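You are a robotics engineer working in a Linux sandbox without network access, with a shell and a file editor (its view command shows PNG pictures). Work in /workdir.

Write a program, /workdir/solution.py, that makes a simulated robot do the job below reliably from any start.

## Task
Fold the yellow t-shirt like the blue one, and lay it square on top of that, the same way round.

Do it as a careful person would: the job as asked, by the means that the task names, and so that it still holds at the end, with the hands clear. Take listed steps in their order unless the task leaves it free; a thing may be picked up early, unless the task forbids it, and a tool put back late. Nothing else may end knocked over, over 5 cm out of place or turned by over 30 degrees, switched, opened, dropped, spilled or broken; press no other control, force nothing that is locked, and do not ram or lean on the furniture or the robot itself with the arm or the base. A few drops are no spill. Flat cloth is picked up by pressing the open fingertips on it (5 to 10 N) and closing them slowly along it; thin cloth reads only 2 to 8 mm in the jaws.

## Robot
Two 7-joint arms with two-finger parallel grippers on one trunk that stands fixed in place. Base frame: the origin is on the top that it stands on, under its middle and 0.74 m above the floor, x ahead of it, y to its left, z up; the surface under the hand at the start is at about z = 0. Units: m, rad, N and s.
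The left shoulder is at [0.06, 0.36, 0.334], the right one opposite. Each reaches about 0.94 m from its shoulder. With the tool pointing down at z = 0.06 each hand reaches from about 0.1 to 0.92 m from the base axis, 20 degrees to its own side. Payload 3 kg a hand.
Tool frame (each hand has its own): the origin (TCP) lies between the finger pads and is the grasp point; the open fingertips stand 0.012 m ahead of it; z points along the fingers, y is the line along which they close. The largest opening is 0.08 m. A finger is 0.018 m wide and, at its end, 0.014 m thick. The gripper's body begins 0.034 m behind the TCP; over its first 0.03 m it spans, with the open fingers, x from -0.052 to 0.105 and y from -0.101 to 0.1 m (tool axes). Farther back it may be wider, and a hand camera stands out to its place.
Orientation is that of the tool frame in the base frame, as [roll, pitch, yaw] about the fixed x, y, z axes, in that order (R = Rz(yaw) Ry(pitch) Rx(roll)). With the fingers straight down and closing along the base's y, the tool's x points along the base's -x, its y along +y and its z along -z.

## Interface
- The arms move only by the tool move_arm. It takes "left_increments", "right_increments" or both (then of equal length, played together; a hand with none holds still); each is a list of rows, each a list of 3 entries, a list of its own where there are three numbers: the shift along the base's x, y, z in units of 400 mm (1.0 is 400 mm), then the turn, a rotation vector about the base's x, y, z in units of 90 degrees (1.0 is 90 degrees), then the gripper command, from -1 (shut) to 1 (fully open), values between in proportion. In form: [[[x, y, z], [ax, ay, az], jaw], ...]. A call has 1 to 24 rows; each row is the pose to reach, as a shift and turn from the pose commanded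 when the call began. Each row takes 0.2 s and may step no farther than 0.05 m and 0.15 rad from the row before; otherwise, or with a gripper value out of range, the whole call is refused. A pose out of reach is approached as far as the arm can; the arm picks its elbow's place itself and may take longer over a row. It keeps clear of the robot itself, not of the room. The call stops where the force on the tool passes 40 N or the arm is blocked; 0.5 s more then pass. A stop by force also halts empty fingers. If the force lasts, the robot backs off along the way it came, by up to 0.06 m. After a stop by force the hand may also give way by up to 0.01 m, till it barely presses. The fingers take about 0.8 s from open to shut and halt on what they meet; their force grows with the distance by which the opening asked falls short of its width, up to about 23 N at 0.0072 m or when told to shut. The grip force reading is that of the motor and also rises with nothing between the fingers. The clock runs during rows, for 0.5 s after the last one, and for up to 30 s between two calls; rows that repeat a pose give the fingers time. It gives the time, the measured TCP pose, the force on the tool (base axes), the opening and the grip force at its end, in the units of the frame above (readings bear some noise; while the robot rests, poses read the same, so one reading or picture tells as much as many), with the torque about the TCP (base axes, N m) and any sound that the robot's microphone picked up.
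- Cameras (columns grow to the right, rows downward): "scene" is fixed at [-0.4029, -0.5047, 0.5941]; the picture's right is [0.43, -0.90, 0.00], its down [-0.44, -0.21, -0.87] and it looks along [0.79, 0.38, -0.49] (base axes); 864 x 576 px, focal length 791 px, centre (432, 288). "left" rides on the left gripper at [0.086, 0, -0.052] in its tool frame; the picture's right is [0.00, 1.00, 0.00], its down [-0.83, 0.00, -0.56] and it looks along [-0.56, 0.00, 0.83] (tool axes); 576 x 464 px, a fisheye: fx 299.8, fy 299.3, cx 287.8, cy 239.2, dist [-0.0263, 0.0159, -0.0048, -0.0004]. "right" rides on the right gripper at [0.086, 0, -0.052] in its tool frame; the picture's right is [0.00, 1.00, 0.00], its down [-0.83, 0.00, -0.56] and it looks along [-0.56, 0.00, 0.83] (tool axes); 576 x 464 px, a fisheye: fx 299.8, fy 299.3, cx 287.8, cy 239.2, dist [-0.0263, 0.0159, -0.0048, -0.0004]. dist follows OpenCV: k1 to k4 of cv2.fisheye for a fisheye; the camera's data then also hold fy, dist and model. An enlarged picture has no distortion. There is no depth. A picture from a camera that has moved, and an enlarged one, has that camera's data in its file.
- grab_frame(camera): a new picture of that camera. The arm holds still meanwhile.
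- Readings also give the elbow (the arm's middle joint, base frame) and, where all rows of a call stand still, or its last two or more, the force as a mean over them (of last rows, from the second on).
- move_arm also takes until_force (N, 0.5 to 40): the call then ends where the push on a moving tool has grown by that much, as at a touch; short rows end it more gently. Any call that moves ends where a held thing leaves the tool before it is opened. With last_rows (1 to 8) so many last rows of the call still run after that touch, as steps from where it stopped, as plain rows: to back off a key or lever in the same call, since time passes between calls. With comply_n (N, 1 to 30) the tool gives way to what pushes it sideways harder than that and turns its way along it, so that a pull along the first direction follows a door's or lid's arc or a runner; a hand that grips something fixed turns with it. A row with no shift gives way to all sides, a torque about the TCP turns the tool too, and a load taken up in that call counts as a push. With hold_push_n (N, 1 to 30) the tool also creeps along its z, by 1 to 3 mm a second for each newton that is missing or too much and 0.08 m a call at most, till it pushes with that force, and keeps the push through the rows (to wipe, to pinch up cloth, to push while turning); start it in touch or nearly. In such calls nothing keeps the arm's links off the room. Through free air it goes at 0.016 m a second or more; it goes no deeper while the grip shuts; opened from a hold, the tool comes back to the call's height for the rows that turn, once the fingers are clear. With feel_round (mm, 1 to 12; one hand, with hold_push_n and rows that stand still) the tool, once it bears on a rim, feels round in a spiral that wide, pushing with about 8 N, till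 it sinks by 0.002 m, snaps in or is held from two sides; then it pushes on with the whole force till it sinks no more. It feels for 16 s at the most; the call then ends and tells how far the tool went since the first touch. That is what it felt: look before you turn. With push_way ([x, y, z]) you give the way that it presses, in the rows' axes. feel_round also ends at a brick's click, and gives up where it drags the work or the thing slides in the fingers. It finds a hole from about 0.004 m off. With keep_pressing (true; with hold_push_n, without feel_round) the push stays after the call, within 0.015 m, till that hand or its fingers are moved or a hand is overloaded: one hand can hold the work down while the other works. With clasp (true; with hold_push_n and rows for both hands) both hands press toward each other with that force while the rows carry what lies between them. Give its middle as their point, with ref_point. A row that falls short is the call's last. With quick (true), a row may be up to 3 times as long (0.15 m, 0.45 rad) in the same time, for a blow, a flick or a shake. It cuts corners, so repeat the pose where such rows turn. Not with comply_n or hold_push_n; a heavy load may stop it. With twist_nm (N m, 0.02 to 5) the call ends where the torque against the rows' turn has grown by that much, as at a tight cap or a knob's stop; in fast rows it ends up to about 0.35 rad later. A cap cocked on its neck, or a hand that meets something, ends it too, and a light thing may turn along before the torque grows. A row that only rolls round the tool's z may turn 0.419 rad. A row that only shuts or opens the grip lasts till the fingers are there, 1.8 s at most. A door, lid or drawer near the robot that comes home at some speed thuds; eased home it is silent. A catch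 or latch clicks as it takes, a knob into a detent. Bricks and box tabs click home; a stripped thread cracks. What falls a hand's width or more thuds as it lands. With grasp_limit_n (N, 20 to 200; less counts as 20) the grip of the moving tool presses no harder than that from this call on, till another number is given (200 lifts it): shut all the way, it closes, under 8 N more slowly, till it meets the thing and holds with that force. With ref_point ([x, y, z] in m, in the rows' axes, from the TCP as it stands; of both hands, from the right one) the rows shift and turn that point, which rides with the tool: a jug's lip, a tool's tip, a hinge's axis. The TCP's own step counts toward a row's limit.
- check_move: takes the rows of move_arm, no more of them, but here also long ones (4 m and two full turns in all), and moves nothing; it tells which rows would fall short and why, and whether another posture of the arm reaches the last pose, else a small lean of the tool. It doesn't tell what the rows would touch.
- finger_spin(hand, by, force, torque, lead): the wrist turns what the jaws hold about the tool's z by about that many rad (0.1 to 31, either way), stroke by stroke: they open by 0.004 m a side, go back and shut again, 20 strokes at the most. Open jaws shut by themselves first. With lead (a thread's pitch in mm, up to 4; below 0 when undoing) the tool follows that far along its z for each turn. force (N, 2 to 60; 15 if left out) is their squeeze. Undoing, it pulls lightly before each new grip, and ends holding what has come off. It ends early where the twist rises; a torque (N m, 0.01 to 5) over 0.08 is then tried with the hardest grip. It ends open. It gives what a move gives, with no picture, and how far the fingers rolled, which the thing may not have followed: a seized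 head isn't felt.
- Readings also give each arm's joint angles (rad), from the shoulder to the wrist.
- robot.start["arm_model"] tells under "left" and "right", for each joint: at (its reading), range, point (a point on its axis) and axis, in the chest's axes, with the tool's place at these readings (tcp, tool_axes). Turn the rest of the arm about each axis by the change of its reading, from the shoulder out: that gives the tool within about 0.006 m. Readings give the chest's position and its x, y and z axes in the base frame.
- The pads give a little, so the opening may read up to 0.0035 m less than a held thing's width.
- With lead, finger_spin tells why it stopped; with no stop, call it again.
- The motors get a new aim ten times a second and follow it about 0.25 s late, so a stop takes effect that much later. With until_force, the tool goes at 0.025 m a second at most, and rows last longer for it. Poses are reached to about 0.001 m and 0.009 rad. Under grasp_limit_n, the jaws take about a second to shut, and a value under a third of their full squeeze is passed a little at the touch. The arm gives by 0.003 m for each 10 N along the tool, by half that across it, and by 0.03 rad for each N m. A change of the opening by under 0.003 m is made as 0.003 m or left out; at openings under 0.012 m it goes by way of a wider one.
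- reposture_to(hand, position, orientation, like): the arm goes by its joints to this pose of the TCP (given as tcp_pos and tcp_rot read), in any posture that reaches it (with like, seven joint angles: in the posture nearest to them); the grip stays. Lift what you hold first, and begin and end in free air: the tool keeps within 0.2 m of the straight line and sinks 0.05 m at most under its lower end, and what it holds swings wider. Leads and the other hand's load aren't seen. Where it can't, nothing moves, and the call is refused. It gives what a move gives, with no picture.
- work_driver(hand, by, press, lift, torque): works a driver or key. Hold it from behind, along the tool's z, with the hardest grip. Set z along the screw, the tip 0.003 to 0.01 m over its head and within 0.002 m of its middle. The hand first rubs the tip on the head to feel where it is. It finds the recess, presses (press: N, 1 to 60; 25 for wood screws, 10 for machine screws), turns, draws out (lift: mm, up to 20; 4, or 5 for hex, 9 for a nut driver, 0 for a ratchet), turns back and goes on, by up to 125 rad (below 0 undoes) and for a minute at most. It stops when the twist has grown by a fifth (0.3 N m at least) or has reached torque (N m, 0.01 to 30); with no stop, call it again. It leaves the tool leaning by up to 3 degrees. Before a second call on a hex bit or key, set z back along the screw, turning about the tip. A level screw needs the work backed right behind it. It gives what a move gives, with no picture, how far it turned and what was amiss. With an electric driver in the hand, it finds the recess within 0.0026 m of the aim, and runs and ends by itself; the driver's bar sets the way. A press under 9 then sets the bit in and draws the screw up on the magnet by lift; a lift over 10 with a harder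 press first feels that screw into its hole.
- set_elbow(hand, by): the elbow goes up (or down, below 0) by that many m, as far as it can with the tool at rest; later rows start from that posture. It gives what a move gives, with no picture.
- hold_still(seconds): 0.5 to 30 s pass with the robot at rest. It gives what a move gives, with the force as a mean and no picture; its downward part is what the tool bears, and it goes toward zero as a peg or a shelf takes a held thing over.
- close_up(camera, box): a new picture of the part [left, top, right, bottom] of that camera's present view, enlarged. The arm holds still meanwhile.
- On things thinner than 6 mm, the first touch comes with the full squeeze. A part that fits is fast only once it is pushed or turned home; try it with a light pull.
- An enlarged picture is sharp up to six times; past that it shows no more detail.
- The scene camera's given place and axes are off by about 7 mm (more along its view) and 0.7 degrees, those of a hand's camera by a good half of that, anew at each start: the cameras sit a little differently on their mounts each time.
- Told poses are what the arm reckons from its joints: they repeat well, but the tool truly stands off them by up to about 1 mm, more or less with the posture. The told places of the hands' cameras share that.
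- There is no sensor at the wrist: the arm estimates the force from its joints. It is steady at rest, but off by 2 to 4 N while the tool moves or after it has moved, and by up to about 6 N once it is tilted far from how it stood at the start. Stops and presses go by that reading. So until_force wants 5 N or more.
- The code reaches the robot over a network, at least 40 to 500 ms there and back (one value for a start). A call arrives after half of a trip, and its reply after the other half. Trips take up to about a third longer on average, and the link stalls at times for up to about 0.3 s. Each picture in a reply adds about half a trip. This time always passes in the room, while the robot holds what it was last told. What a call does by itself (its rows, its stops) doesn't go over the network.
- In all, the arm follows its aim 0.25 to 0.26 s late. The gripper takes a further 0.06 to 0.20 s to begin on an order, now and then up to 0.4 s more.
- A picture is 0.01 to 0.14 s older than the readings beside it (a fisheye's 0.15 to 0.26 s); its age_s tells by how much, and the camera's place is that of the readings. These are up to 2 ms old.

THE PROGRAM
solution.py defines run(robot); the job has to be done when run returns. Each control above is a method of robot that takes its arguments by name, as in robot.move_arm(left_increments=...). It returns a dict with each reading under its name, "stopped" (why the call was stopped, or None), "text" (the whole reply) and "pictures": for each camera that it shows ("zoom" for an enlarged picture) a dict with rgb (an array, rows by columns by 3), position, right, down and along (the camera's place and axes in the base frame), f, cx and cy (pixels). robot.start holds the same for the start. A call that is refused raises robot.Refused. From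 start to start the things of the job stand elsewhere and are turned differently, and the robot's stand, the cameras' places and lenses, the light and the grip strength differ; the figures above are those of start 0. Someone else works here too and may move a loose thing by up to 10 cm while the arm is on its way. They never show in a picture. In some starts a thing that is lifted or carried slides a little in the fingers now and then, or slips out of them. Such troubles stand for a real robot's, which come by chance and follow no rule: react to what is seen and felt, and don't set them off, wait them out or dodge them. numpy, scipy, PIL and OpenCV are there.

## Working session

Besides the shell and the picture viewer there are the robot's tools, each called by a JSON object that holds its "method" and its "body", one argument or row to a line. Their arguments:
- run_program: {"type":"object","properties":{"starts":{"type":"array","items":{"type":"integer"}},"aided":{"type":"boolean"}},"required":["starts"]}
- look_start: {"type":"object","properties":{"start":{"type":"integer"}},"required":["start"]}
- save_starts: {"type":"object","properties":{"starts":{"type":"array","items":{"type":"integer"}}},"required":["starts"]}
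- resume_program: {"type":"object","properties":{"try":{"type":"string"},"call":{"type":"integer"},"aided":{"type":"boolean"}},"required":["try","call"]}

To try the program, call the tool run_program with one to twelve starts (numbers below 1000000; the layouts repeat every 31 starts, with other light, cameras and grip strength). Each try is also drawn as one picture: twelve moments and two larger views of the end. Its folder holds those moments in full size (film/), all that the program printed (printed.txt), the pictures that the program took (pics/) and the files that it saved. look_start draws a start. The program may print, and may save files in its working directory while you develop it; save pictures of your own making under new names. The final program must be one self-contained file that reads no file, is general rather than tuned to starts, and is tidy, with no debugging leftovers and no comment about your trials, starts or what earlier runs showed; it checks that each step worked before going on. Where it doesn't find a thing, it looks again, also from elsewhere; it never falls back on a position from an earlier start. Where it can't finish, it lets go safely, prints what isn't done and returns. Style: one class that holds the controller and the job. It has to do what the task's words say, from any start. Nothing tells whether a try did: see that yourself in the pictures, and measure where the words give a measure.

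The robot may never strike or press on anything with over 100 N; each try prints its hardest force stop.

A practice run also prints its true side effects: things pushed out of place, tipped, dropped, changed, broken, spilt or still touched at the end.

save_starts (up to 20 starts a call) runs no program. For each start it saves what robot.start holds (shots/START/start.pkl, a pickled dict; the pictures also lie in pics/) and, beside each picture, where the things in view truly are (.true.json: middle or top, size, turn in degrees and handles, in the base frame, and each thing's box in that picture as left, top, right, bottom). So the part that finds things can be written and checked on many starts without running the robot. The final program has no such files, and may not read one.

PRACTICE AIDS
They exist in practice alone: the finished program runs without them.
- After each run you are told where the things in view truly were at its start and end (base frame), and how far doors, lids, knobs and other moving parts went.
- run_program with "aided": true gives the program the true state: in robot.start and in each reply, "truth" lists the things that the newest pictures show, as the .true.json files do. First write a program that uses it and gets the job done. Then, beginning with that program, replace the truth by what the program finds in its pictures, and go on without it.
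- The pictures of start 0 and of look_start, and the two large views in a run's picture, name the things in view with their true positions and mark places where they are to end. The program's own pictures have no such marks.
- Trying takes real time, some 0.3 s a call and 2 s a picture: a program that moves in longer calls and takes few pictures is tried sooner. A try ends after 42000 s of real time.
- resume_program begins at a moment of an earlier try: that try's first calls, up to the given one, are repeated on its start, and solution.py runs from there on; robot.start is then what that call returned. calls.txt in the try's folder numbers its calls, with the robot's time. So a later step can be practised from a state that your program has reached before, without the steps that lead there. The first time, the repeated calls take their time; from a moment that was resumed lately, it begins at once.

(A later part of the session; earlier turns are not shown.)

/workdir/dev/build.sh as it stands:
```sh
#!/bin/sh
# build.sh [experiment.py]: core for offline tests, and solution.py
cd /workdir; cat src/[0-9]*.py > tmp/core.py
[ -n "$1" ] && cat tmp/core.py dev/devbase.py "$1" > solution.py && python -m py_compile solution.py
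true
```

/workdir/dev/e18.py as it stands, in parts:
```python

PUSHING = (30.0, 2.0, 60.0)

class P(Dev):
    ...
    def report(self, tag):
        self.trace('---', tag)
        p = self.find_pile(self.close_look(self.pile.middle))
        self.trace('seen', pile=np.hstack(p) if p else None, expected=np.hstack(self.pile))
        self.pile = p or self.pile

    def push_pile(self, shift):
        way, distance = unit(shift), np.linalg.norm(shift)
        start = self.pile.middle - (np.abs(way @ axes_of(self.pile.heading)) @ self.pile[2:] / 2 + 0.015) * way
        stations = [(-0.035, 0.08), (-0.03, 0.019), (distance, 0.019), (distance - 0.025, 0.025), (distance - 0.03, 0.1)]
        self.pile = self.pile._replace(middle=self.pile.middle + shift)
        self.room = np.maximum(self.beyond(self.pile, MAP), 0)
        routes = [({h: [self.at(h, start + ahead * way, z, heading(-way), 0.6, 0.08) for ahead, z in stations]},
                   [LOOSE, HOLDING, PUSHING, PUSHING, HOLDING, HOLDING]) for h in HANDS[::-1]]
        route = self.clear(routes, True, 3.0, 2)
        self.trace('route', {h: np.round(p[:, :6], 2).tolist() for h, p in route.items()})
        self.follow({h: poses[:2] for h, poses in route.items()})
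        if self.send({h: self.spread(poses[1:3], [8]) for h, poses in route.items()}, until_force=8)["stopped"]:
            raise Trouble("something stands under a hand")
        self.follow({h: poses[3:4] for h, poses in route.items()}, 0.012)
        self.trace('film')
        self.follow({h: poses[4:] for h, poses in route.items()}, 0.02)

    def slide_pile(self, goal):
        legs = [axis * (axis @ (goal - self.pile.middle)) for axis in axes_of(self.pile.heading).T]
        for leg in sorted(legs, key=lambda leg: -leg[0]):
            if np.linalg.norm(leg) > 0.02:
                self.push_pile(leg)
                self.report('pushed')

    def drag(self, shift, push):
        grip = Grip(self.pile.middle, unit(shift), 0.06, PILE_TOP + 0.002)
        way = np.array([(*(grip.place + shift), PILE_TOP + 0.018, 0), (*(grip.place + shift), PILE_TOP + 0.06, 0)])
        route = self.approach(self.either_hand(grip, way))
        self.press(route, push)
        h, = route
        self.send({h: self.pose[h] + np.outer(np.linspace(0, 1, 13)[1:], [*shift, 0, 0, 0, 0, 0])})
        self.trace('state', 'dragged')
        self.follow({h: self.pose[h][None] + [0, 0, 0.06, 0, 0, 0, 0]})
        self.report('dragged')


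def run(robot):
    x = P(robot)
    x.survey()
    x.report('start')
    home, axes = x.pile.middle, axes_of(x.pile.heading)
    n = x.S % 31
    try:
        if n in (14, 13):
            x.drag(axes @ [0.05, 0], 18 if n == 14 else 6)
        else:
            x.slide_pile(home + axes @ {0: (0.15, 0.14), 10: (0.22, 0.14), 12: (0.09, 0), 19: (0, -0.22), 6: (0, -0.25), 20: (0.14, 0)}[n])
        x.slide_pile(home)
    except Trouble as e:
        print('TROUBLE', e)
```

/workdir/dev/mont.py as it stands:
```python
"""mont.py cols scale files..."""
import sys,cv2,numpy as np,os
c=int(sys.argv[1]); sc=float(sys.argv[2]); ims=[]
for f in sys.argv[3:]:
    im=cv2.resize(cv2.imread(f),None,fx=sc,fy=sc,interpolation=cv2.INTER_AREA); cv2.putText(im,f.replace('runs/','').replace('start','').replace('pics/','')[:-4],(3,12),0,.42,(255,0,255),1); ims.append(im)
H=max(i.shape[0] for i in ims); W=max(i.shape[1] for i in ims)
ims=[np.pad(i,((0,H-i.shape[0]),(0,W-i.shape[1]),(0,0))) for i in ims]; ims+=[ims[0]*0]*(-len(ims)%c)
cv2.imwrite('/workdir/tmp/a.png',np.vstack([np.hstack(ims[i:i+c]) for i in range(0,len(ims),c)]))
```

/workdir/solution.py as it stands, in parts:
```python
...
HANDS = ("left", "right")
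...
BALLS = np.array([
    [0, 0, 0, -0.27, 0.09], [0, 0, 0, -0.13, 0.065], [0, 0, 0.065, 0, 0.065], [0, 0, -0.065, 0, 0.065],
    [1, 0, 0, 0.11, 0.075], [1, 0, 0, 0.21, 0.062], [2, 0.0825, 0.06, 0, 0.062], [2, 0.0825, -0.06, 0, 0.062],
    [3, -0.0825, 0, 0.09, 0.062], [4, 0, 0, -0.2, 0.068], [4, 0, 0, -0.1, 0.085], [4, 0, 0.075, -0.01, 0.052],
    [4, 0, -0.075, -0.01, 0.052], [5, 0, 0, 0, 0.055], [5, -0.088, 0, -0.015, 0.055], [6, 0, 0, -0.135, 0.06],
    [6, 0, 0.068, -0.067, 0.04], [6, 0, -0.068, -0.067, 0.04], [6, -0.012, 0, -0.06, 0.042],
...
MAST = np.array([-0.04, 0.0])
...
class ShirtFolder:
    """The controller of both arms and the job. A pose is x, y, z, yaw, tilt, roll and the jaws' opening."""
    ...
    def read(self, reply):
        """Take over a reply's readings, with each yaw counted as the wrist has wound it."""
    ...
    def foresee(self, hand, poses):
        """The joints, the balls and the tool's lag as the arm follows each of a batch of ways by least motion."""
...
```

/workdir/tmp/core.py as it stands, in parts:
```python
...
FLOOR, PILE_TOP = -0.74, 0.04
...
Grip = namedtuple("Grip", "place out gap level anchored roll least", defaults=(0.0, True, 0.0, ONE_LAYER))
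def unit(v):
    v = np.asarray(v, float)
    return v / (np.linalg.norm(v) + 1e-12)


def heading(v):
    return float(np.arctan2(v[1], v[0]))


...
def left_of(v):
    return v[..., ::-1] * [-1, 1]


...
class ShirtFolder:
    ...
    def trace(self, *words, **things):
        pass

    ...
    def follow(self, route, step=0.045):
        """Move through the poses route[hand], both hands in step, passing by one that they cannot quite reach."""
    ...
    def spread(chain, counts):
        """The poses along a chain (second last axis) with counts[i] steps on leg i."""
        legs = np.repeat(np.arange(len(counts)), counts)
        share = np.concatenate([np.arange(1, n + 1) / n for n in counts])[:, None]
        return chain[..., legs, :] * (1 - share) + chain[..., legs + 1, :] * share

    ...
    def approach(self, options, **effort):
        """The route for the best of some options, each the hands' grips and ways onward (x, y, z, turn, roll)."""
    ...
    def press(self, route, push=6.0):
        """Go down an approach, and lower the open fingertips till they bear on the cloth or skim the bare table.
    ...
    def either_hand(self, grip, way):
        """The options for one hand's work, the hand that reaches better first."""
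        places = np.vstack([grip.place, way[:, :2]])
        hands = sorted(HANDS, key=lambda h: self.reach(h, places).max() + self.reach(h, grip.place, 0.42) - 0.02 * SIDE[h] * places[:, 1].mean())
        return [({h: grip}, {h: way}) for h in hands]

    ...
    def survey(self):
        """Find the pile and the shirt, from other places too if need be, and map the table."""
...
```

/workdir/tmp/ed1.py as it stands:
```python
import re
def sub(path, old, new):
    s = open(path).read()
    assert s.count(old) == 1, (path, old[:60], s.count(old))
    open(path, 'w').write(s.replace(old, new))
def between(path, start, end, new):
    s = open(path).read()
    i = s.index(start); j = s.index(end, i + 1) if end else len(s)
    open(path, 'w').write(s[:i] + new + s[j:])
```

View /workdir/runs/055_start12/film.png

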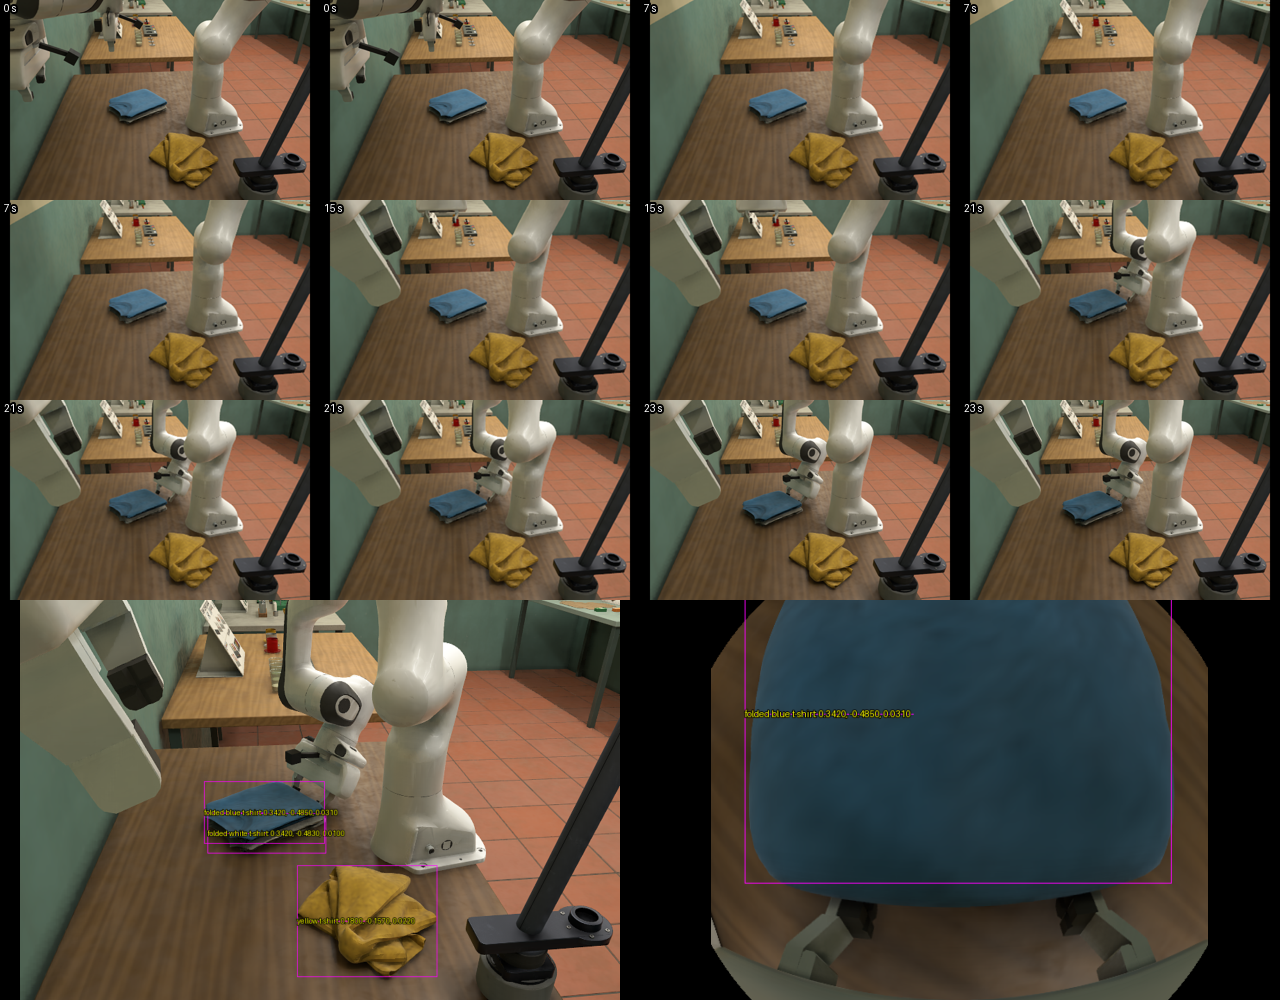

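```bash
cd /workdir && ls runs/055_start14/pics/*zoom.png; python dev/mont.py 3 0.6 runs/055_start14/pics/*zoom.png
```

```text
runs/055_start14/pics/007_zoom.png
runs/055_start14/pics/024_zoom.png
runs/055_start14/pics/036_zoom.png
```

View /workdir/tmp/a.png

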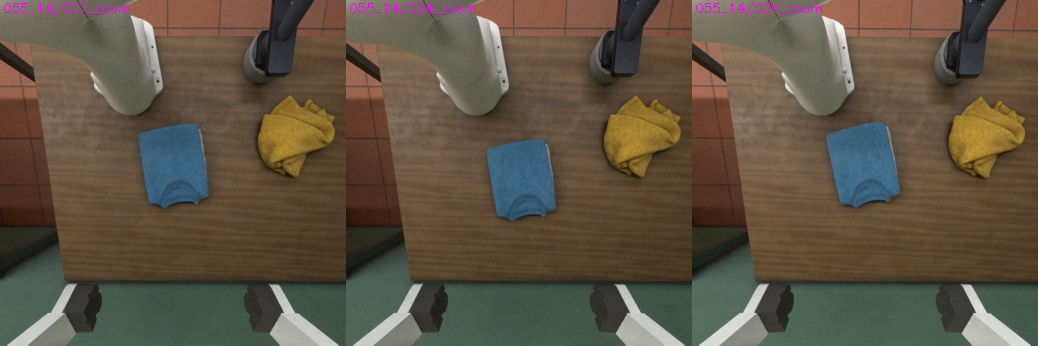

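```bash
cd /workdir; python - <<'EOF'
import sys; sys.path.insert(0,'tmp')
from ed1 import *
F='dev/e18.py'
sub(F,'stations = [(-0.035, 0.08), (-0.03, 0.019), (distance, 0.019), (distance - 0.025, 0.025),','stations = [(-0.035, 0.08), (-0.03, self.z0), (distance, self.z1), (distance - 0.025, self.z1 + 0.005),')
sub(F,'heading(-way), 0.6, 0.08)','heading(-way), self.tilt, 0.08)')
sub(F,'PUSHING = (30.0, 2.0, 60.0)','PUSHING = (30.0, 8.0, 60.0)')
sub(F,'''        self.follow({h: poses[3:4] for h, poses in route.items()}, 0.012)
        self.trace('film')
''','''        h, = route
        for pose in self.spread(route[h][2:4], [4]):
            self.follow({h: pose[None]}, 0.012)
            self.trace('F', self.state[h + '_ft_force'], self.pose[h][:6])
''')
between(F,'    def drag(',None,'''    def drag(self, shift, push):
        options = []
        for out in (unit(shift), left_of(unit(shift))):
            grip = Grip(self.pile.middle, out, 0.07, PILE_TOP - 0.003)
            way = np.array([(*(grip.place + shift), PILE_TOP + 0.013, 0), (*(grip.place + shift), PILE_TOP + 0.06, 0)])
            options += self.either_hand(grip, way)
        route = self.approach(options[::2] + options[1::2])
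        self.trace('route', {h: np.round(p[:, :6], 2).tolist() for h, p in route.items()})
        self.press(route, push)
        h, = route
        end = np.r_[route[h][3, :2], self.pose[h][2:]]
        for pose in self.spread(np.array([self.pose[h], end]), [3]):
            self.follow({h: pose[None]}, 0.01)
            self.trace('F', self.state[h + '_ft_force'], self.pose[h][:6])
        self.follow({h: self.pose[h][None] + [0, 0, 0.06, 0, 0, 0, 0]})
        self.pile = self.pile._replace(middle=self.pile.middle + shift)
        self.report('dragged')


def run(robot):
    x = P(robot)
    x.survey()
    x.report('start')
    home = x.pile.middle
    n = x.S % 31
    goal, x.tilt, x.z0, x.z1 = {0: ((.38, -.44), .3, .021, .021), 10: ((.38, -.44), .3, .019, .025), 12: ((.39, -.42), .15, .021, .021),
                                19: ((.39, -.2), .3, .021, .021), 6: ((.39, -.2), .45, .018, .024), 20: ((.39, -.42), .3, .038, .038)}[n]
    try:
        x.drag(np.array(goal) - home, 10)
        x.slide_pile(home)
    except Trouble as e:
        print('TROUBLE', e)
''')
EOF
dev/build.sh dev/e18.py
```

```text
(no output)
```

{"method": "run_program", "body": {
  "starts": [0,10,12,19,6,20],
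  "aided": true
}}

```text
start 0: the program ran to its end; ended at 100 s after 44 calls; force stops 0; side effects: none; picture: runs/056_start0/film.png
truly, at the start (base frame, m): yellow t-shirt middle [0.261, -0.151, 0.022], its own corners (two of the hem, then the upper outer ends) [[0.22, -0.189, 0.003], [0.263, -0.144, 0.002], [0.311, -0.2, 0.001], [0.184, -0.055, 0.002]], the middle of its top edge [0.294, -0.104, 0.002], 22% lying open; folded blue t-shirt middle [0.232, -0.598, 0.031], turned -87.0 degrees; folded white t-shirt middle [0.244, -0.592, 0.01], turned -89.0 degrees
truly, at the end (base frame, m): yellow t-shirt middle [0.261, -0.151, 0.022], its own corners (two of the hem, then the upper outer ends) [[0.22, -0.189, 0.003], [0.263, -0.144, 0.002], [0.311, -0.2, 0.001], [0.184, -0.055, 0.002]], the middle of its top edge [0.294, -0.104, 0.002], 22% lying open

start 10: the program ran to its end; ended at 51 s after 23 calls; force stops 1, the hardest at 60 N; side effects: sh pile was pushed out of place; picture: runs/056_start10/film.png
truly, at the start (base frame, m): yellow t-shirt middle [0.23, -0.141, 0.022], its own corners (two of the hem, then the upper outer ends) [[0.183, -0.17, 0.003], [0.233, -0.135, 0.002], [0.27, -0.198, 0.001], [0.172, -0.032, 0.002]], the middle of its top edge [0.271, -0.1, 0.002], 22% lying open; folded blue t-shirt middle [0.155, -0.588, 0.031], turned -90.0 degrees; folded white t-shirt middle [0.165, -0.585, 0.01], turned -92.0 degrees
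truly, at the end (base frame, m): yellow t-shirt middle [0.23, -0.141, 0.022], its own corners (two of the hem, then the upper outer ends) [[0.183, -0.17, 0.003], [0.233, -0.135, 0.002], [0.27, -0.198, 0.001], [0.172, -0.032, 0.002]], the middle of its top edge [0.271, -0.1, 0.002], 22% lying open; folded white t-shirt middle [0.392, -0.557, 0.01], turned -91.0 degrees; folded blue t-shirt middle [0.381, -0.561, 0.031], turned -89.0 degrees
TROUBLE stopped in row 4 (right hand): the force on the tool passed its limit at 60 N (the readings are from after the stop); the commanded pose is now the measured one

start 12: the program ran to its end; ended at 68 s after 41 calls; force stops 0; side effects: none; picture: runs/056_start12/film.png
truly, at the start (base frame, m): yellow t-shirt middle [0.18, -0.157, 0.022], its own corners (two of the hem, then the upper outer ends) [[0.124, -0.16, 0.003], [0.186, -0.153, 0.002], [0.188, -0.227, 0.001], [0.181, -0.034, 0.002]], the middle of its top edge [0.235, -0.141, 0.002], 22% lying open; folded blue t-shirt middle [0.317, -0.504, 0.031], turned -59.0 degrees; folded white t-shirt middle [0.323, -0.499, 0.01], turned -62.0 degrees
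truly, at the end (base frame, m): yellow t-shirt middle [0.18, -0.157, 0.022], its own corners (two of the hem, then the upper outer ends) [[0.124, -0.16, 0.003], [0.186, -0.153, 0.002], [0.188, -0.227, 0.001], [0.181, -0.034, 0.002]], the middle of its top edge [0.235, -0.141, 0.002], 22% lying open

start 19: the program ran to its end; ended at 26 s after 16 calls; force stops 0; side effects: sh pile was pushed out of place; picture: runs/056_start19/film.png
truly, at the start (base frame, m): yellow t-shirt middle [0.187, 0.121, 0.022], its own corners (two of the hem, then the upper outer ends) [[0.133, 0.111, 0.003], [0.193, 0.125, 0.002], [0.204, 0.053, 0.001], [0.173, 0.243, 0.002]], the middle of its top edge [0.24, 0.143, 0.002], 22% lying open; wooden peg middle [0.466, 0.69, 0.012], turned -87.0 degrees; wooden peg middle [0.49, 0.69, 0.012], turned 88.0 degrees; peg tin middle [0.49, 0.69, 0.018], turned -90.0 degrees; wooden peg middle [0.513, 0.69, 0.012], turned -92.0 degrees
truly, at the end (base frame, m): yellow t-shirt middle [0.187, 0.121, 0.022], its own corners (two of the hem, then the upper outer ends) [[0.133, 0.111, 0.003], [0.193, 0.125, 0.002], [0.204, 0.053, 0.001], [0.173, 0.243, 0.002]], the middle of its top edge [0.24, 0.143, 0.002], 22% lying open; folded blue t-shirt middle [0.368, -0.2, 0.031], turned -64.0 degrees; folded white t-shirt middle [0.374, -0.194, 0.01], turned -66.0 degrees
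TROUBLE a hand fell short of its way

start 6: the program ran to its end; ended at 29 s after 16 calls; force stops 0; side effects: sh pile was pushed out of place; picture: runs/056_start6/film.png
truly, at the start (base frame, m): yellow t-shirt middle [0.17, 0.088, 0.022], its own corners (two of the hem, then the upper outer ends) [[0.12, 0.064, 0.003], [0.174, 0.094, 0.002], [0.203, 0.026, 0.001], [0.124, 0.202, 0.002]], the middle of its top edge [0.215, 0.124, 0.002], 22% lying open; wooden peg middle [0.516, 0.64, 0.012], turned -87.0 degrees; wooden peg middle [0.54, 0.64, 0.012], turned 88.0 degrees; peg tin middle [0.54, 0.64, 0.018], turned -90.0 degrees; wooden peg middle [0.563, 0.64, 0.012], turned -92.0 degrees; folded blue t-shirt middle [0.207, -0.14, 0.031], turned -55.0 degrees; folded white t-shirt middle [0.212, -0.135, 0.01], turned -58.0 degrees
truly, at the end (base frame, m): yellow t-shirt middle [0.17, 0.088, 0.022], its own corners (two of the hem, then the upper outer ends) [[0.12, 0.064, 0.003], [0.174, 0.094, 0.002], [0.203, 0.026, 0.001], [0.124, 0.202, 0.002]], the middle of its top edge [0.215, 0.124, 0.002], 22% lying open; folded blue t-shirt middle [0.378, -0.194, 0.031], turned -54.0 degrees; folded white t-shirt middle [0.381, -0.188, 0.01], turned -57.0 degrees
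TROUBLE a hand fell short of its way

start 20: the program ran to its end; ended at 72 s after 36 calls; force stops 0; side effects: sh pile was pushed out of place; picture: runs/056_start20/film.png
truly, at the start (base frame, m): yellow t-shirt middle [0.177, -0.062, 0.022], its own corners (two of the hem, then the upper outer ends) [[0.139, -0.102, 0.003], [0.179, -0.055, 0.002], [0.231, -0.107, 0.001], [0.094, 0.029, 0.002]], the middle of its top edge [0.207, -0.012, 0.002], 21% lying open; folded blue t-shirt middle [0.255, -0.501, 0.031], turned -73.0 degrees; folded white t-shirt middle [0.264, -0.49, 0.01], turned -76.0 degrees
truly, at the end (base frame, m): yellow t-shirt middle [0.177, -0.062, 0.022], its own corners (two of the hem, then the upper outer ends) [[0.139, -0.102, 0.003], [0.179, -0.055, 0.002], [0.231, -0.107, 0.001], [0.094, 0.029, 0.002]], the middle of its top edge [0.207, -0.012, 0.002], 21% lying open
```

```bash
cd /workdir; for s in 0 10 12 19 6 20; do echo == $s; grep -v "faults\|cross\| plan \|survey\|---\| press " runs/056_start$s/log.txt | cut -c1-260; done
```

```text
== 0
   7.6     9 seen pile=[ 0.223 -0.597  0.066  0.22   0.18 ] expected=[ 0.223 -0.601  0.072  0.218  0.177]
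   7.6     9 route {'right': [[0.34, -0.65, 0.3, -0.67, 0.19, 0.0], [0.22, -0.6, 0.09, -0.79, 0.23, 0.02], [0.22, -0.6, 0.05, -0.78, 0.2, 0.0], [0.38, -0.44, 0.05, -0.79, 0.21, -0.02], [0.38, -0.44, 0.1, -0.78, 0.11, -0.02]]}
  18.5    20 F [-2.3, -1.4, 3.7] [ 0.276 -0.545  0.051 -0.786  0.204  0.001]
  20.9    25 F [-1.7, -1.5, 3.5] [ 0.328 -0.492  0.053 -0.784  0.204 -0.001]
  23.2    29 F [-1.6, -1.3, 4.9] [ 0.381 -0.44   0.051 -0.786  0.202 -0.002]
  27.6    35 seen pile=[ 0.336 -0.49   0.094  0.219  0.179] expected=[ 0.38  -0.44   0.066  0.22   0.18 ]
  27.6    36 route {'right': [[0.46, -0.41, 0.3, 1.28, 0.48, 0.05], [0.32, -0.35, 0.08, 1.68, 0.69, 0.03], [0.32, -0.36, 0.02, 1.66, 0.33, 0.0], [0.33, -0.48, 0.02, 1.67, 0.3, -0.0], [0.33, -0.46, 0.03, 1.67, 0.29, -0.05], [0.33, -0.45, 0.1, 1.7, 0.23, -0.19]]
  37.6    42 F [-0.3, 1.7, -1.6] [ 0.326 -0.387  0.021  1.665  0.323 -0.002]
  38.9    43 F [0.7, 1.9, -0.8] [ 0.329 -0.419  0.021  1.667  0.314 -0.   ]
  40.3    46 F [1.2, 1.0, -0.1] [ 0.332 -0.45   0.021  1.659  0.302 -0.004]
  41.6    48 F [0.5, 1.4, -0.1] [ 0.334 -0.482  0.021  1.667  0.302  0.002]
  76.2    80 seen pile=[ 0.346 -0.581  0.105  0.218  0.18 ] expected=[ 0.345 -0.586  0.094  0.219  0.179]
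  76.2    80 route {'right': [[0.44, -0.58, 0.3, 0.08, 0.32, -0.0], [0.51, -0.57, 0.08, 0.09, 0.3, 0.0], [0.5, -0.57, 0.02, 0.09, 0.3, 0.0], [0.35, -0.58, 0.02, 0.09, 0.3, 0.0], [0.37, -0.58, 0.03, 0.09, 0.3, 0.0], [0.38, -0.58, 0.1, 0.09, 0.3, 0.0]]}
  84.8    86 F [0.9, -0.4, -1.4] [ 0.463 -0.569  0.022  0.095  0.297  0.002]
  86.4    88 F [1.5, 0.4, 0.0] [ 0.425 -0.573  0.021  0.095  0.297  0.002]
  87.9    90 F [1.6, 1.0, 0.0] [ 0.388 -0.577  0.02   0.095  0.303 -0.002]
  89.4    93 F [2.1, -0.5, -0.1] [ 0.349 -0.58   0.022  0.093  0.303 -0.004]
  98.9   101 seen pile=[ 0.22  -0.6    0.118  0.219  0.18 ] expected=[ 0.225 -0.592  0.105  0.218  0.18 ]
== 10
   8.8    10 seen pile=[ 0.156 -0.591  0.023  0.219  0.179] expected=[ 0.156 -0.593  0.033  0.216  0.177]
   8.8    16 route {'right': [[0.32, -0.66, 0.31, -1.13, 0.48, 0.28], [0.16, -0.59, 0.09, -1.0, 0.38, 0.12], [0.16, -0.59, 0.05, -0.96, 0.38, -0.0], [0.38, -0.44, 0.05, -0.99, 0.31, 0.05], [0.38, -0.44, 0.1, -0.98, 0.23, 0.05]]}
  26.0    33 F [-7.2, -4.3, 12.2] [ 0.229 -0.541  0.05  -0.964  0.381 -0.001]
  28.6    38 F [-5.0, -2.7, 11.9] [ 0.305 -0.489  0.05  -0.962  0.38   0.   ]
  31.0    42 F [-5.1, -3.4, 10.2] [ 0.38  -0.44   0.05  -0.961  0.381  0.   ]
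  37.0    49 seen pile=[ 0.377 -0.441  0.023  0.215  0.178] expected=[ 0.38  -0.44   0.023  0.219  0.179]
  37.0    49 route {'right': [[0.46, -0.37, 0.3, 1.38, 0.34, -0.04], [0.37, -0.3, 0.08, 1.59, 0.3, 0.01], [0.37, -0.31, 0.02, 1.59, 0.3, 0.0], [0.38, -0.48, 0.02, 1.59, 0.3, 0.0], [0.38, -0.46, 0.03, 1.59, 0.3, 0.01], [0.38, -0.45, 0.1, 1.6, 0.3, -0.01]]}
  46.2    55 F [2.0, -0.5, -0.2] [ 0.375 -0.351  0.02   1.597  0.296  0.007]
  47.7    58 F [0.3, 0.2, -0.1] [ 0.377 -0.394  0.022  1.594  0.299 -0.002]
  49.1    60 F [1.0, 1.9, 0.0] [ 0.378 -0.437  0.026  1.592  0.298 -0.006]
  50.4    62 STOP stopped in row 4 (right hand): the force on the tool passed its limit at 60 N (the readings are from after the stop); the commanded pose is 
== 12
  10.4    11 seen pile=[ 0.319 -0.504  0.547  0.216  0.177] expected=[ 0.318 -0.505  0.55   0.215  0.176]
  10.4    11 route {'right': [[0.42, -0.54, 0.31, -0.6, 0.18, 0.0], [0.32, -0.5, 0.09, -0.7, 0.19, -0.01], [0.32, -0.5, 0.05, -0.7, 0.15, -0.0], [0.39, -0.42, 0.05, -0.7, 0.06, -0.02], [0.39, -0.42, 0.1, -0.7, 0.07, -0.03]]}
  23.0    27 F [-2.3, -2.0, 5.8] [ 0.343 -0.477  0.05  -0.695  0.141  0.   ]
  24.4    30 F [-3.2, -2.1, 7.4] [ 0.366 -0.449  0.05  -0.7    0.145 -0.   ]
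  25.9    33 F [-2.8, -2.6, 5.5] [ 0.39  -0.419  0.05  -0.699  0.146  0.001]
  30.7    39 seen pile=[ 0.386 -0.422  0.552  0.216  0.177] expected=[ 0.39  -0.42   0.547  0.216  0.177]
  30.7    42 route {'left': [[0.35, 0.01, 0.3, -0.81, 0.15, 0.04], [0.31, -0.3, 0.08, -1.02, -0.15, 0.0], [0.32, -0.31, 0.02, -1.02, -0.15, 0.0], [0.35, -0.36, 0.02, -1.02, -0.15, 0.0], [0.34, -0.34, 0.03, -1.02, -0.15, 0.0], [0.33, -0.34, 0.1, -1.02, -0.15, 0
  41.9    48 F [-2.8, 0.0, -0.6] [ 0.324 -0.322  0.021 -1.023 -0.143 -0.002]
  43.0    49 F [-3.3, 0.6, 0.6] [ 0.332 -0.337  0.021 -1.025 -0.155 -0.002]
  44.0    51 F [-3.4, 1.3, 0.0] [ 0.341 -0.349  0.021 -1.016 -0.149  0.004]
  45.1    53 F [-2.3, -3.1, 1.2] [ 0.35  -0.364  0.021 -1.016 -0.149  0.004]
  51.4    59 seen pile=[ 0.407 -0.457  0.555  0.215  0.177] expected=[ 0.404 -0.452  0.552  0.216  0.177]
  51.4    59 route {'right': [[0.48, -0.41, 0.3, 0.47, 0.25, -0.0], [0.54, -0.37, 0.08, 0.55, 0.15, 0.0], [0.54, -0.38, 0.02, 0.55, 0.15, 0.0], [0.43, -0.44, 0.02, 0.55, 0.15, 0.0], [0.45, -0.43, 0.03, 0.55, 0.15, 0.0], [0.45, -0.43, 0.1, 0.55, 0.15, 0.0]]}
  59.4    64 F [0.8, 0.5, -0.1] [ 0.509 -0.393  0.021  0.555  0.147 -0.006]
  60.6    66 F [1.4, 1.3, 0.2] [ 0.483 -0.411  0.022  0.548  0.152 -0.003]
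  61.9    68 F [-0.8, -0.1, 0.5] [ 0.454 -0.428  0.021  0.55   0.152 -0.002]
  63.1    70 F [2.0, 0.6, -0.2] [ 0.427 -0.445  0.02   0.556  0.146  0.002]
  67.8    76 seen pile=[ 0.318 -0.513  0.609  0.215  0.177] expected=[ 0.322 -0.509  0.555  0.215  0.177]
== 19
   6.2     8 seen pile=[ 0.196 -0.147  0.47   0.217  0.178] expected=[ 0.194 -0.148  0.454  0.215  0.181]
   6.2     8 route {'left': [[0.32, 0.06, 0.31, -1.59, 0.21, -0.06], [0.2, -0.15, 0.09, -1.84, 0.03, -0.06], [0.2, -0.15, 0.05, -1.84, 0.0, -0.0], [0.39, -0.2, 0.05, -1.84, 0.0, -0.0], [0.39, -0.2, 0.1, -1.84, 0.0, -0.0]]}
  18.9    22 F [-5.6, 1.3, 7.5] [ 0.26  -0.165  0.048 -1.842 -0.002 -0.002]
  21.0    26 F [-4.7, 3.2, 5.8] [ 0.327 -0.182  0.049 -1.84  -0.002 -0.002]
  23.0    30 F [-3.2, 1.1, 5.9] [ 0.39  -0.2    0.049 -1.84  -0.002  0.001]
  25.9    33 short ['left hand out of reach, approached as far as the arm can: row 5 (row 5: the arm would meet the other arm; short by 0.034 m and 0.035 rad)']
== 6
   6.7     9 seen pile=[ 0.21  -0.144  0.625  0.214  0.177] expected=[ 0.209 -0.148  0.612  0.212  0.181]
   6.7     9 route {'left': [[0.33, 0.06, 0.3, -1.62, 0.21, -0.08], [0.21, -0.14, 0.09, -1.88, 0.02, -0.04], [0.21, -0.14, 0.05, -1.88, 0.0, -0.0], [0.39, -0.2, 0.05, -1.88, 0.0, -0.0], [0.39, -0.2, 0.1, -1.88, 0.0, -0.0]]}
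  21.2    24 F [-3.6, 0.1, 8.1] [ 0.271 -0.164  0.049 -1.88  -0.002  0.001]
  23.4    28 F [-5.2, 2.3, 7.3] [ 0.329 -0.181  0.048 -1.88   0.     0.001]
  25.7    32 F [-4.6, 0.5, 7.3] [ 0.391 -0.2    0.049 -1.873 -0.001  0.001]
  28.9    37 short ['left hand out of reach, approached as far as the arm can: row 5 (row 5: the arm would meet the other arm; short by 0.031 m and 0.035 rad)']
== 20
   7.5     9 seen pile=[ 0.255 -0.499  0.311  0.217  0.179] expected=[ 0.255 -0.5    0.312  0.217  0.178]
   7.5    14 route {'right': [[0.41, -0.56, 0.31, -0.92, 0.32, 0.04], [0.25, -0.5, 0.09, -1.02, 0.46, -0.01], [0.25, -0.5, 0.05, -0.98, 0.4, -0.0], [0.39, -0.42, 0.05, -1.03, 0.15, -0.05], [0.39, -0.42, 0.1, -1.04, 0.09, -0.03]]}
  22.6    27 F [-2.8, -2.2, 1.0] [ 0.299 -0.473  0.051 -0.983  0.398 -0.   ]
  24.5    31 F [-4.0, -2.3, 6.9] [ 0.345 -0.446  0.052 -0.983  0.398 -0.   ]
  26.4    35 F [-4.8, -1.7, 5.0] [ 0.39  -0.42   0.052 -0.981  0.398 -0.   ]
  31.4    41 seen pile=[ 0.385 -0.424  0.328  0.218  0.179] expected=[ 0.39  -0.42   0.311  0.217  0.179]
  31.4    42 route {'right': [[0.46, -0.36, 0.3, 1.63, 0.63, -0.03], [0.34, -0.29, 0.08, 1.93, 0.54, -0.02], [0.34, -0.3, 0.04, 1.9, 0.31, 0.0], [0.36, -0.35, 0.04, 1.9, 0.3, 0.0], [0.35, -0.33, 0.04, 1.88, 0.34, 0.05], [0.35, -0.32, 0.1, 1.85, 0.45, 0.11]]}
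  40.9    48 F [-0.9, 0.5, -0.8] [ 0.346 -0.311  0.038  1.905  0.309  0.   ]
  42.1    48 F [-0.4, 1.0, 0.2] [ 0.352 -0.325  0.038  1.896  0.309 -0.   ]
  43.2    50 F [-0.7, 1.2, -0.1] [ 0.356 -0.339  0.038  1.896  0.309 -0.   ]
  44.3    51 F [-0.1, 1.3, 0.8] [ 0.361 -0.353  0.038  1.898  0.297  0.004]
  51.3    58 seen pile=[ 0.391 -0.45   0.281  0.217  0.179] expected=[ 0.395 -0.452  0.328  0.218  0.179]
  51.3    59 route {'right': [[0.48, -0.42, 0.3, 0.28, 0.33, -0.0], [0.54, -0.4, 0.08, 0.33, 0.27, -0.01], [0.54, -0.4, 0.04, 0.33, 0.28, -0.0], [0.37, -0.46, 0.04, 0.33, 0.3, -0.0], [0.4, -0.45, 0.04, 0.33, 0.3, -0.0], [0.4, -0.45, 0.1, 0.33, 0.3, -0.0]]}
  60.8    65 F [-2.1, -0.5, 1.4] [ 0.497 -0.412  0.038  0.33   0.286  0.004]
  62.3    67 F [-1.7, -1.4, 0.1] [ 0.456 -0.428  0.037  0.33   0.297  0.001]
  63.8    69 F [-2.0, -1.3, -0.9] [ 0.414 -0.442  0.038  0.328  0.297  0.001]
  65.3    71 F [-2.4, -0.5, -1.3] [ 0.372 -0.456  0.038  0.328  0.297  0.001]
  70.9    76 seen pile=[ 0.258 -0.494  0.33   0.211  0.18 ] expected=[ 0.251 -0.497  0.281  0.217  0.179]
```

```bash
cd /workdir; cat > tmp/t2.py <<'EOF'
import sys,re,glob; sys.path[:0]=['/workdir/dev','/workdir']
import numpy as np, kin
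from solution import *
np.set_printoptions(precision=3,suppress=True,linewidth=200)
x=ShirtFolder.__new__(ShirtFolder)
for f in sorted(glob.glob('runs/0[2-5]*/log.txt')):
    L=open(f).read().splitlines()
    for i,l in enumerate(L):
        if 'TROUBLE' in l and 'fell short' in l and 'q=' in l:
            B=[];x.state={}
            for h,m in zip(HANDS,re.findall(r'[lr]:\[([^]]*)\].*?q=(\[[^]]*\])',l)):
                p=np.r_[np.array(m[0].split(),float)[:6],0]
                if len(p)<7: break
                x.state[h+'_joint angles']=eval(m[1])
                B.append(x.foresee(h,np.tile(p,(1,5,1)))[1][0,-1])
            if len(B)<2: continue
            g=np.linalg.norm(B[0][:,None]-B[1],axis=2)-BALLS[:,4][:,None]-BALLS[:,4]
            o=np.dstack(np.unravel_index(np.argsort(g,None)[:3],g.shape))[0]
            mast=[(np.hypot(b[:,0]-MAST[0],b[:,1])-BALLS[:,4]) for b in B]
            print(f.split('/')[1],l.split()[0],re.findall(r'row \d+: ([^;]*)',L[i-1]),[(int(a),int(b),round(float(g[a,b]),3)) for a,b in o],'mast',[(int(m.argmin()),round(float(m.min()),3),round(float(b[m.argmin(),2]),2)) for m,b in zip(mast,B)])
EOF
python tmp/t2.py; tail -4 runs/056_start19/log.txt | cut -c1-400
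```

```text
021_start17 11.8 ['the arm would meet the other arm'] [(14, 16, 0.035), (14, 20, 0.04), (14, 18, 0.053)] mast [(6, 0.223, 0.65), (6, 0.219, 0.65)]
024_start12 10.0 ['the arm would meet the other arm'] [(14, 16, 0.035), (14, 20, 0.038), (13, 16, 0.043)] mast [(6, 0.212, 0.65), (6, 0.212, 0.64)]
024_start24 294.2 ['the arm would meet the other arm'] [(18, 19, 0.024), (14, 2, 0.027), (12, 11, 0.034)] mast [(6, 0.114, 0.58), (2, 0.244, 0.33)]
024_start5 289.1 ['the arm is stretched'] [(10, 14, 0.027), (11, 14, 0.031), (11, 12, 0.035)] mast [(6, 0.204, 0.33), (2, 0.258, 0.33)]
024_start9 481.1 ["the arm would meet the robot's body"] [(14, 2, -0.001), (17, 1, 0.027), (19, 18, 0.029)] mast [(9, 0.096, 0.48), (0, 0.284, 0.06)]
028_start12 483.3 ["the arm would meet the robot's body"] [(11, 1, 0.015), (16, 1, 0.028), (16, 0, 0.032)] mast [(6, 0.156, 0.4), (2, 0.244, 0.33)]
028_start12 490.4 ['the arm would meet the other arm'] [(16, 1, 0.029), (11, 2, 0.03), (16, 3, 0.035)] mast [(6, 0.17, 0.43), (2, 0.244, 0.33)]
032_start50 449.9 ['the arm would meet the other arm'] [(15, 16, 0.013), (15, 18, 0.02), (11, 16, 0.023)] mast [(6, 0.222, 0.63), (6, 0.206, 0.64)]
036_start95 384.4 ['the arm would meet the other arm'] [(3, 16, 0.02), (2, 16, 0.025), (3, 20, 0.041)] mast [(2, 0.25, 0.33), (10, 0.174, 0.48)]
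054_start103 23.5 ['joint 1 at its end (1 is at the shoulder)'] [(14, 20, 0.07), (14, 18, 0.099), (10, 16, 0.108)] mast [(19, 0.252, 0.23), (2, 0.252, 0.33)]
054_start103 508.5 ['the arm would meet the other arm'] [(14, 11, -0.003), (11, 11, 0.026), (18, 18, 0.034)] mast [(2, 0.272, 0.33), (12, 0.184, 0.43)]
054_start121 499.2 ["the arm would meet the robot's body"] [(16, 0, 0.029), (16, 1, 0.046), (11, 1, 0.049)] mast [(6, 0.139, 0.4), (2, 0.244, 0.33)]
054_start136 11.8 ['the arm would meet the other arm'] [(14, 16, 0.041), (14, 20, 0.043), (14, 18, 0.055)] mast [(6, 0.212, 0.65), (2, 0.25, 0.33)]
  23.0    30 F [-3.2, 1.1, 5.9] [ 0.39  -0.2    0.049 -1.84  -0.002  0.001]
  24.1    31 --- dragged
  24.1    32 plan cost=0.07 worst=0.0
  25.9    33 short ['left hand out of reach, approached as far as the arm can: row 5 (row 5: the arm would meet the other arm; short by 0.034 m and 0.035 rad)']
```

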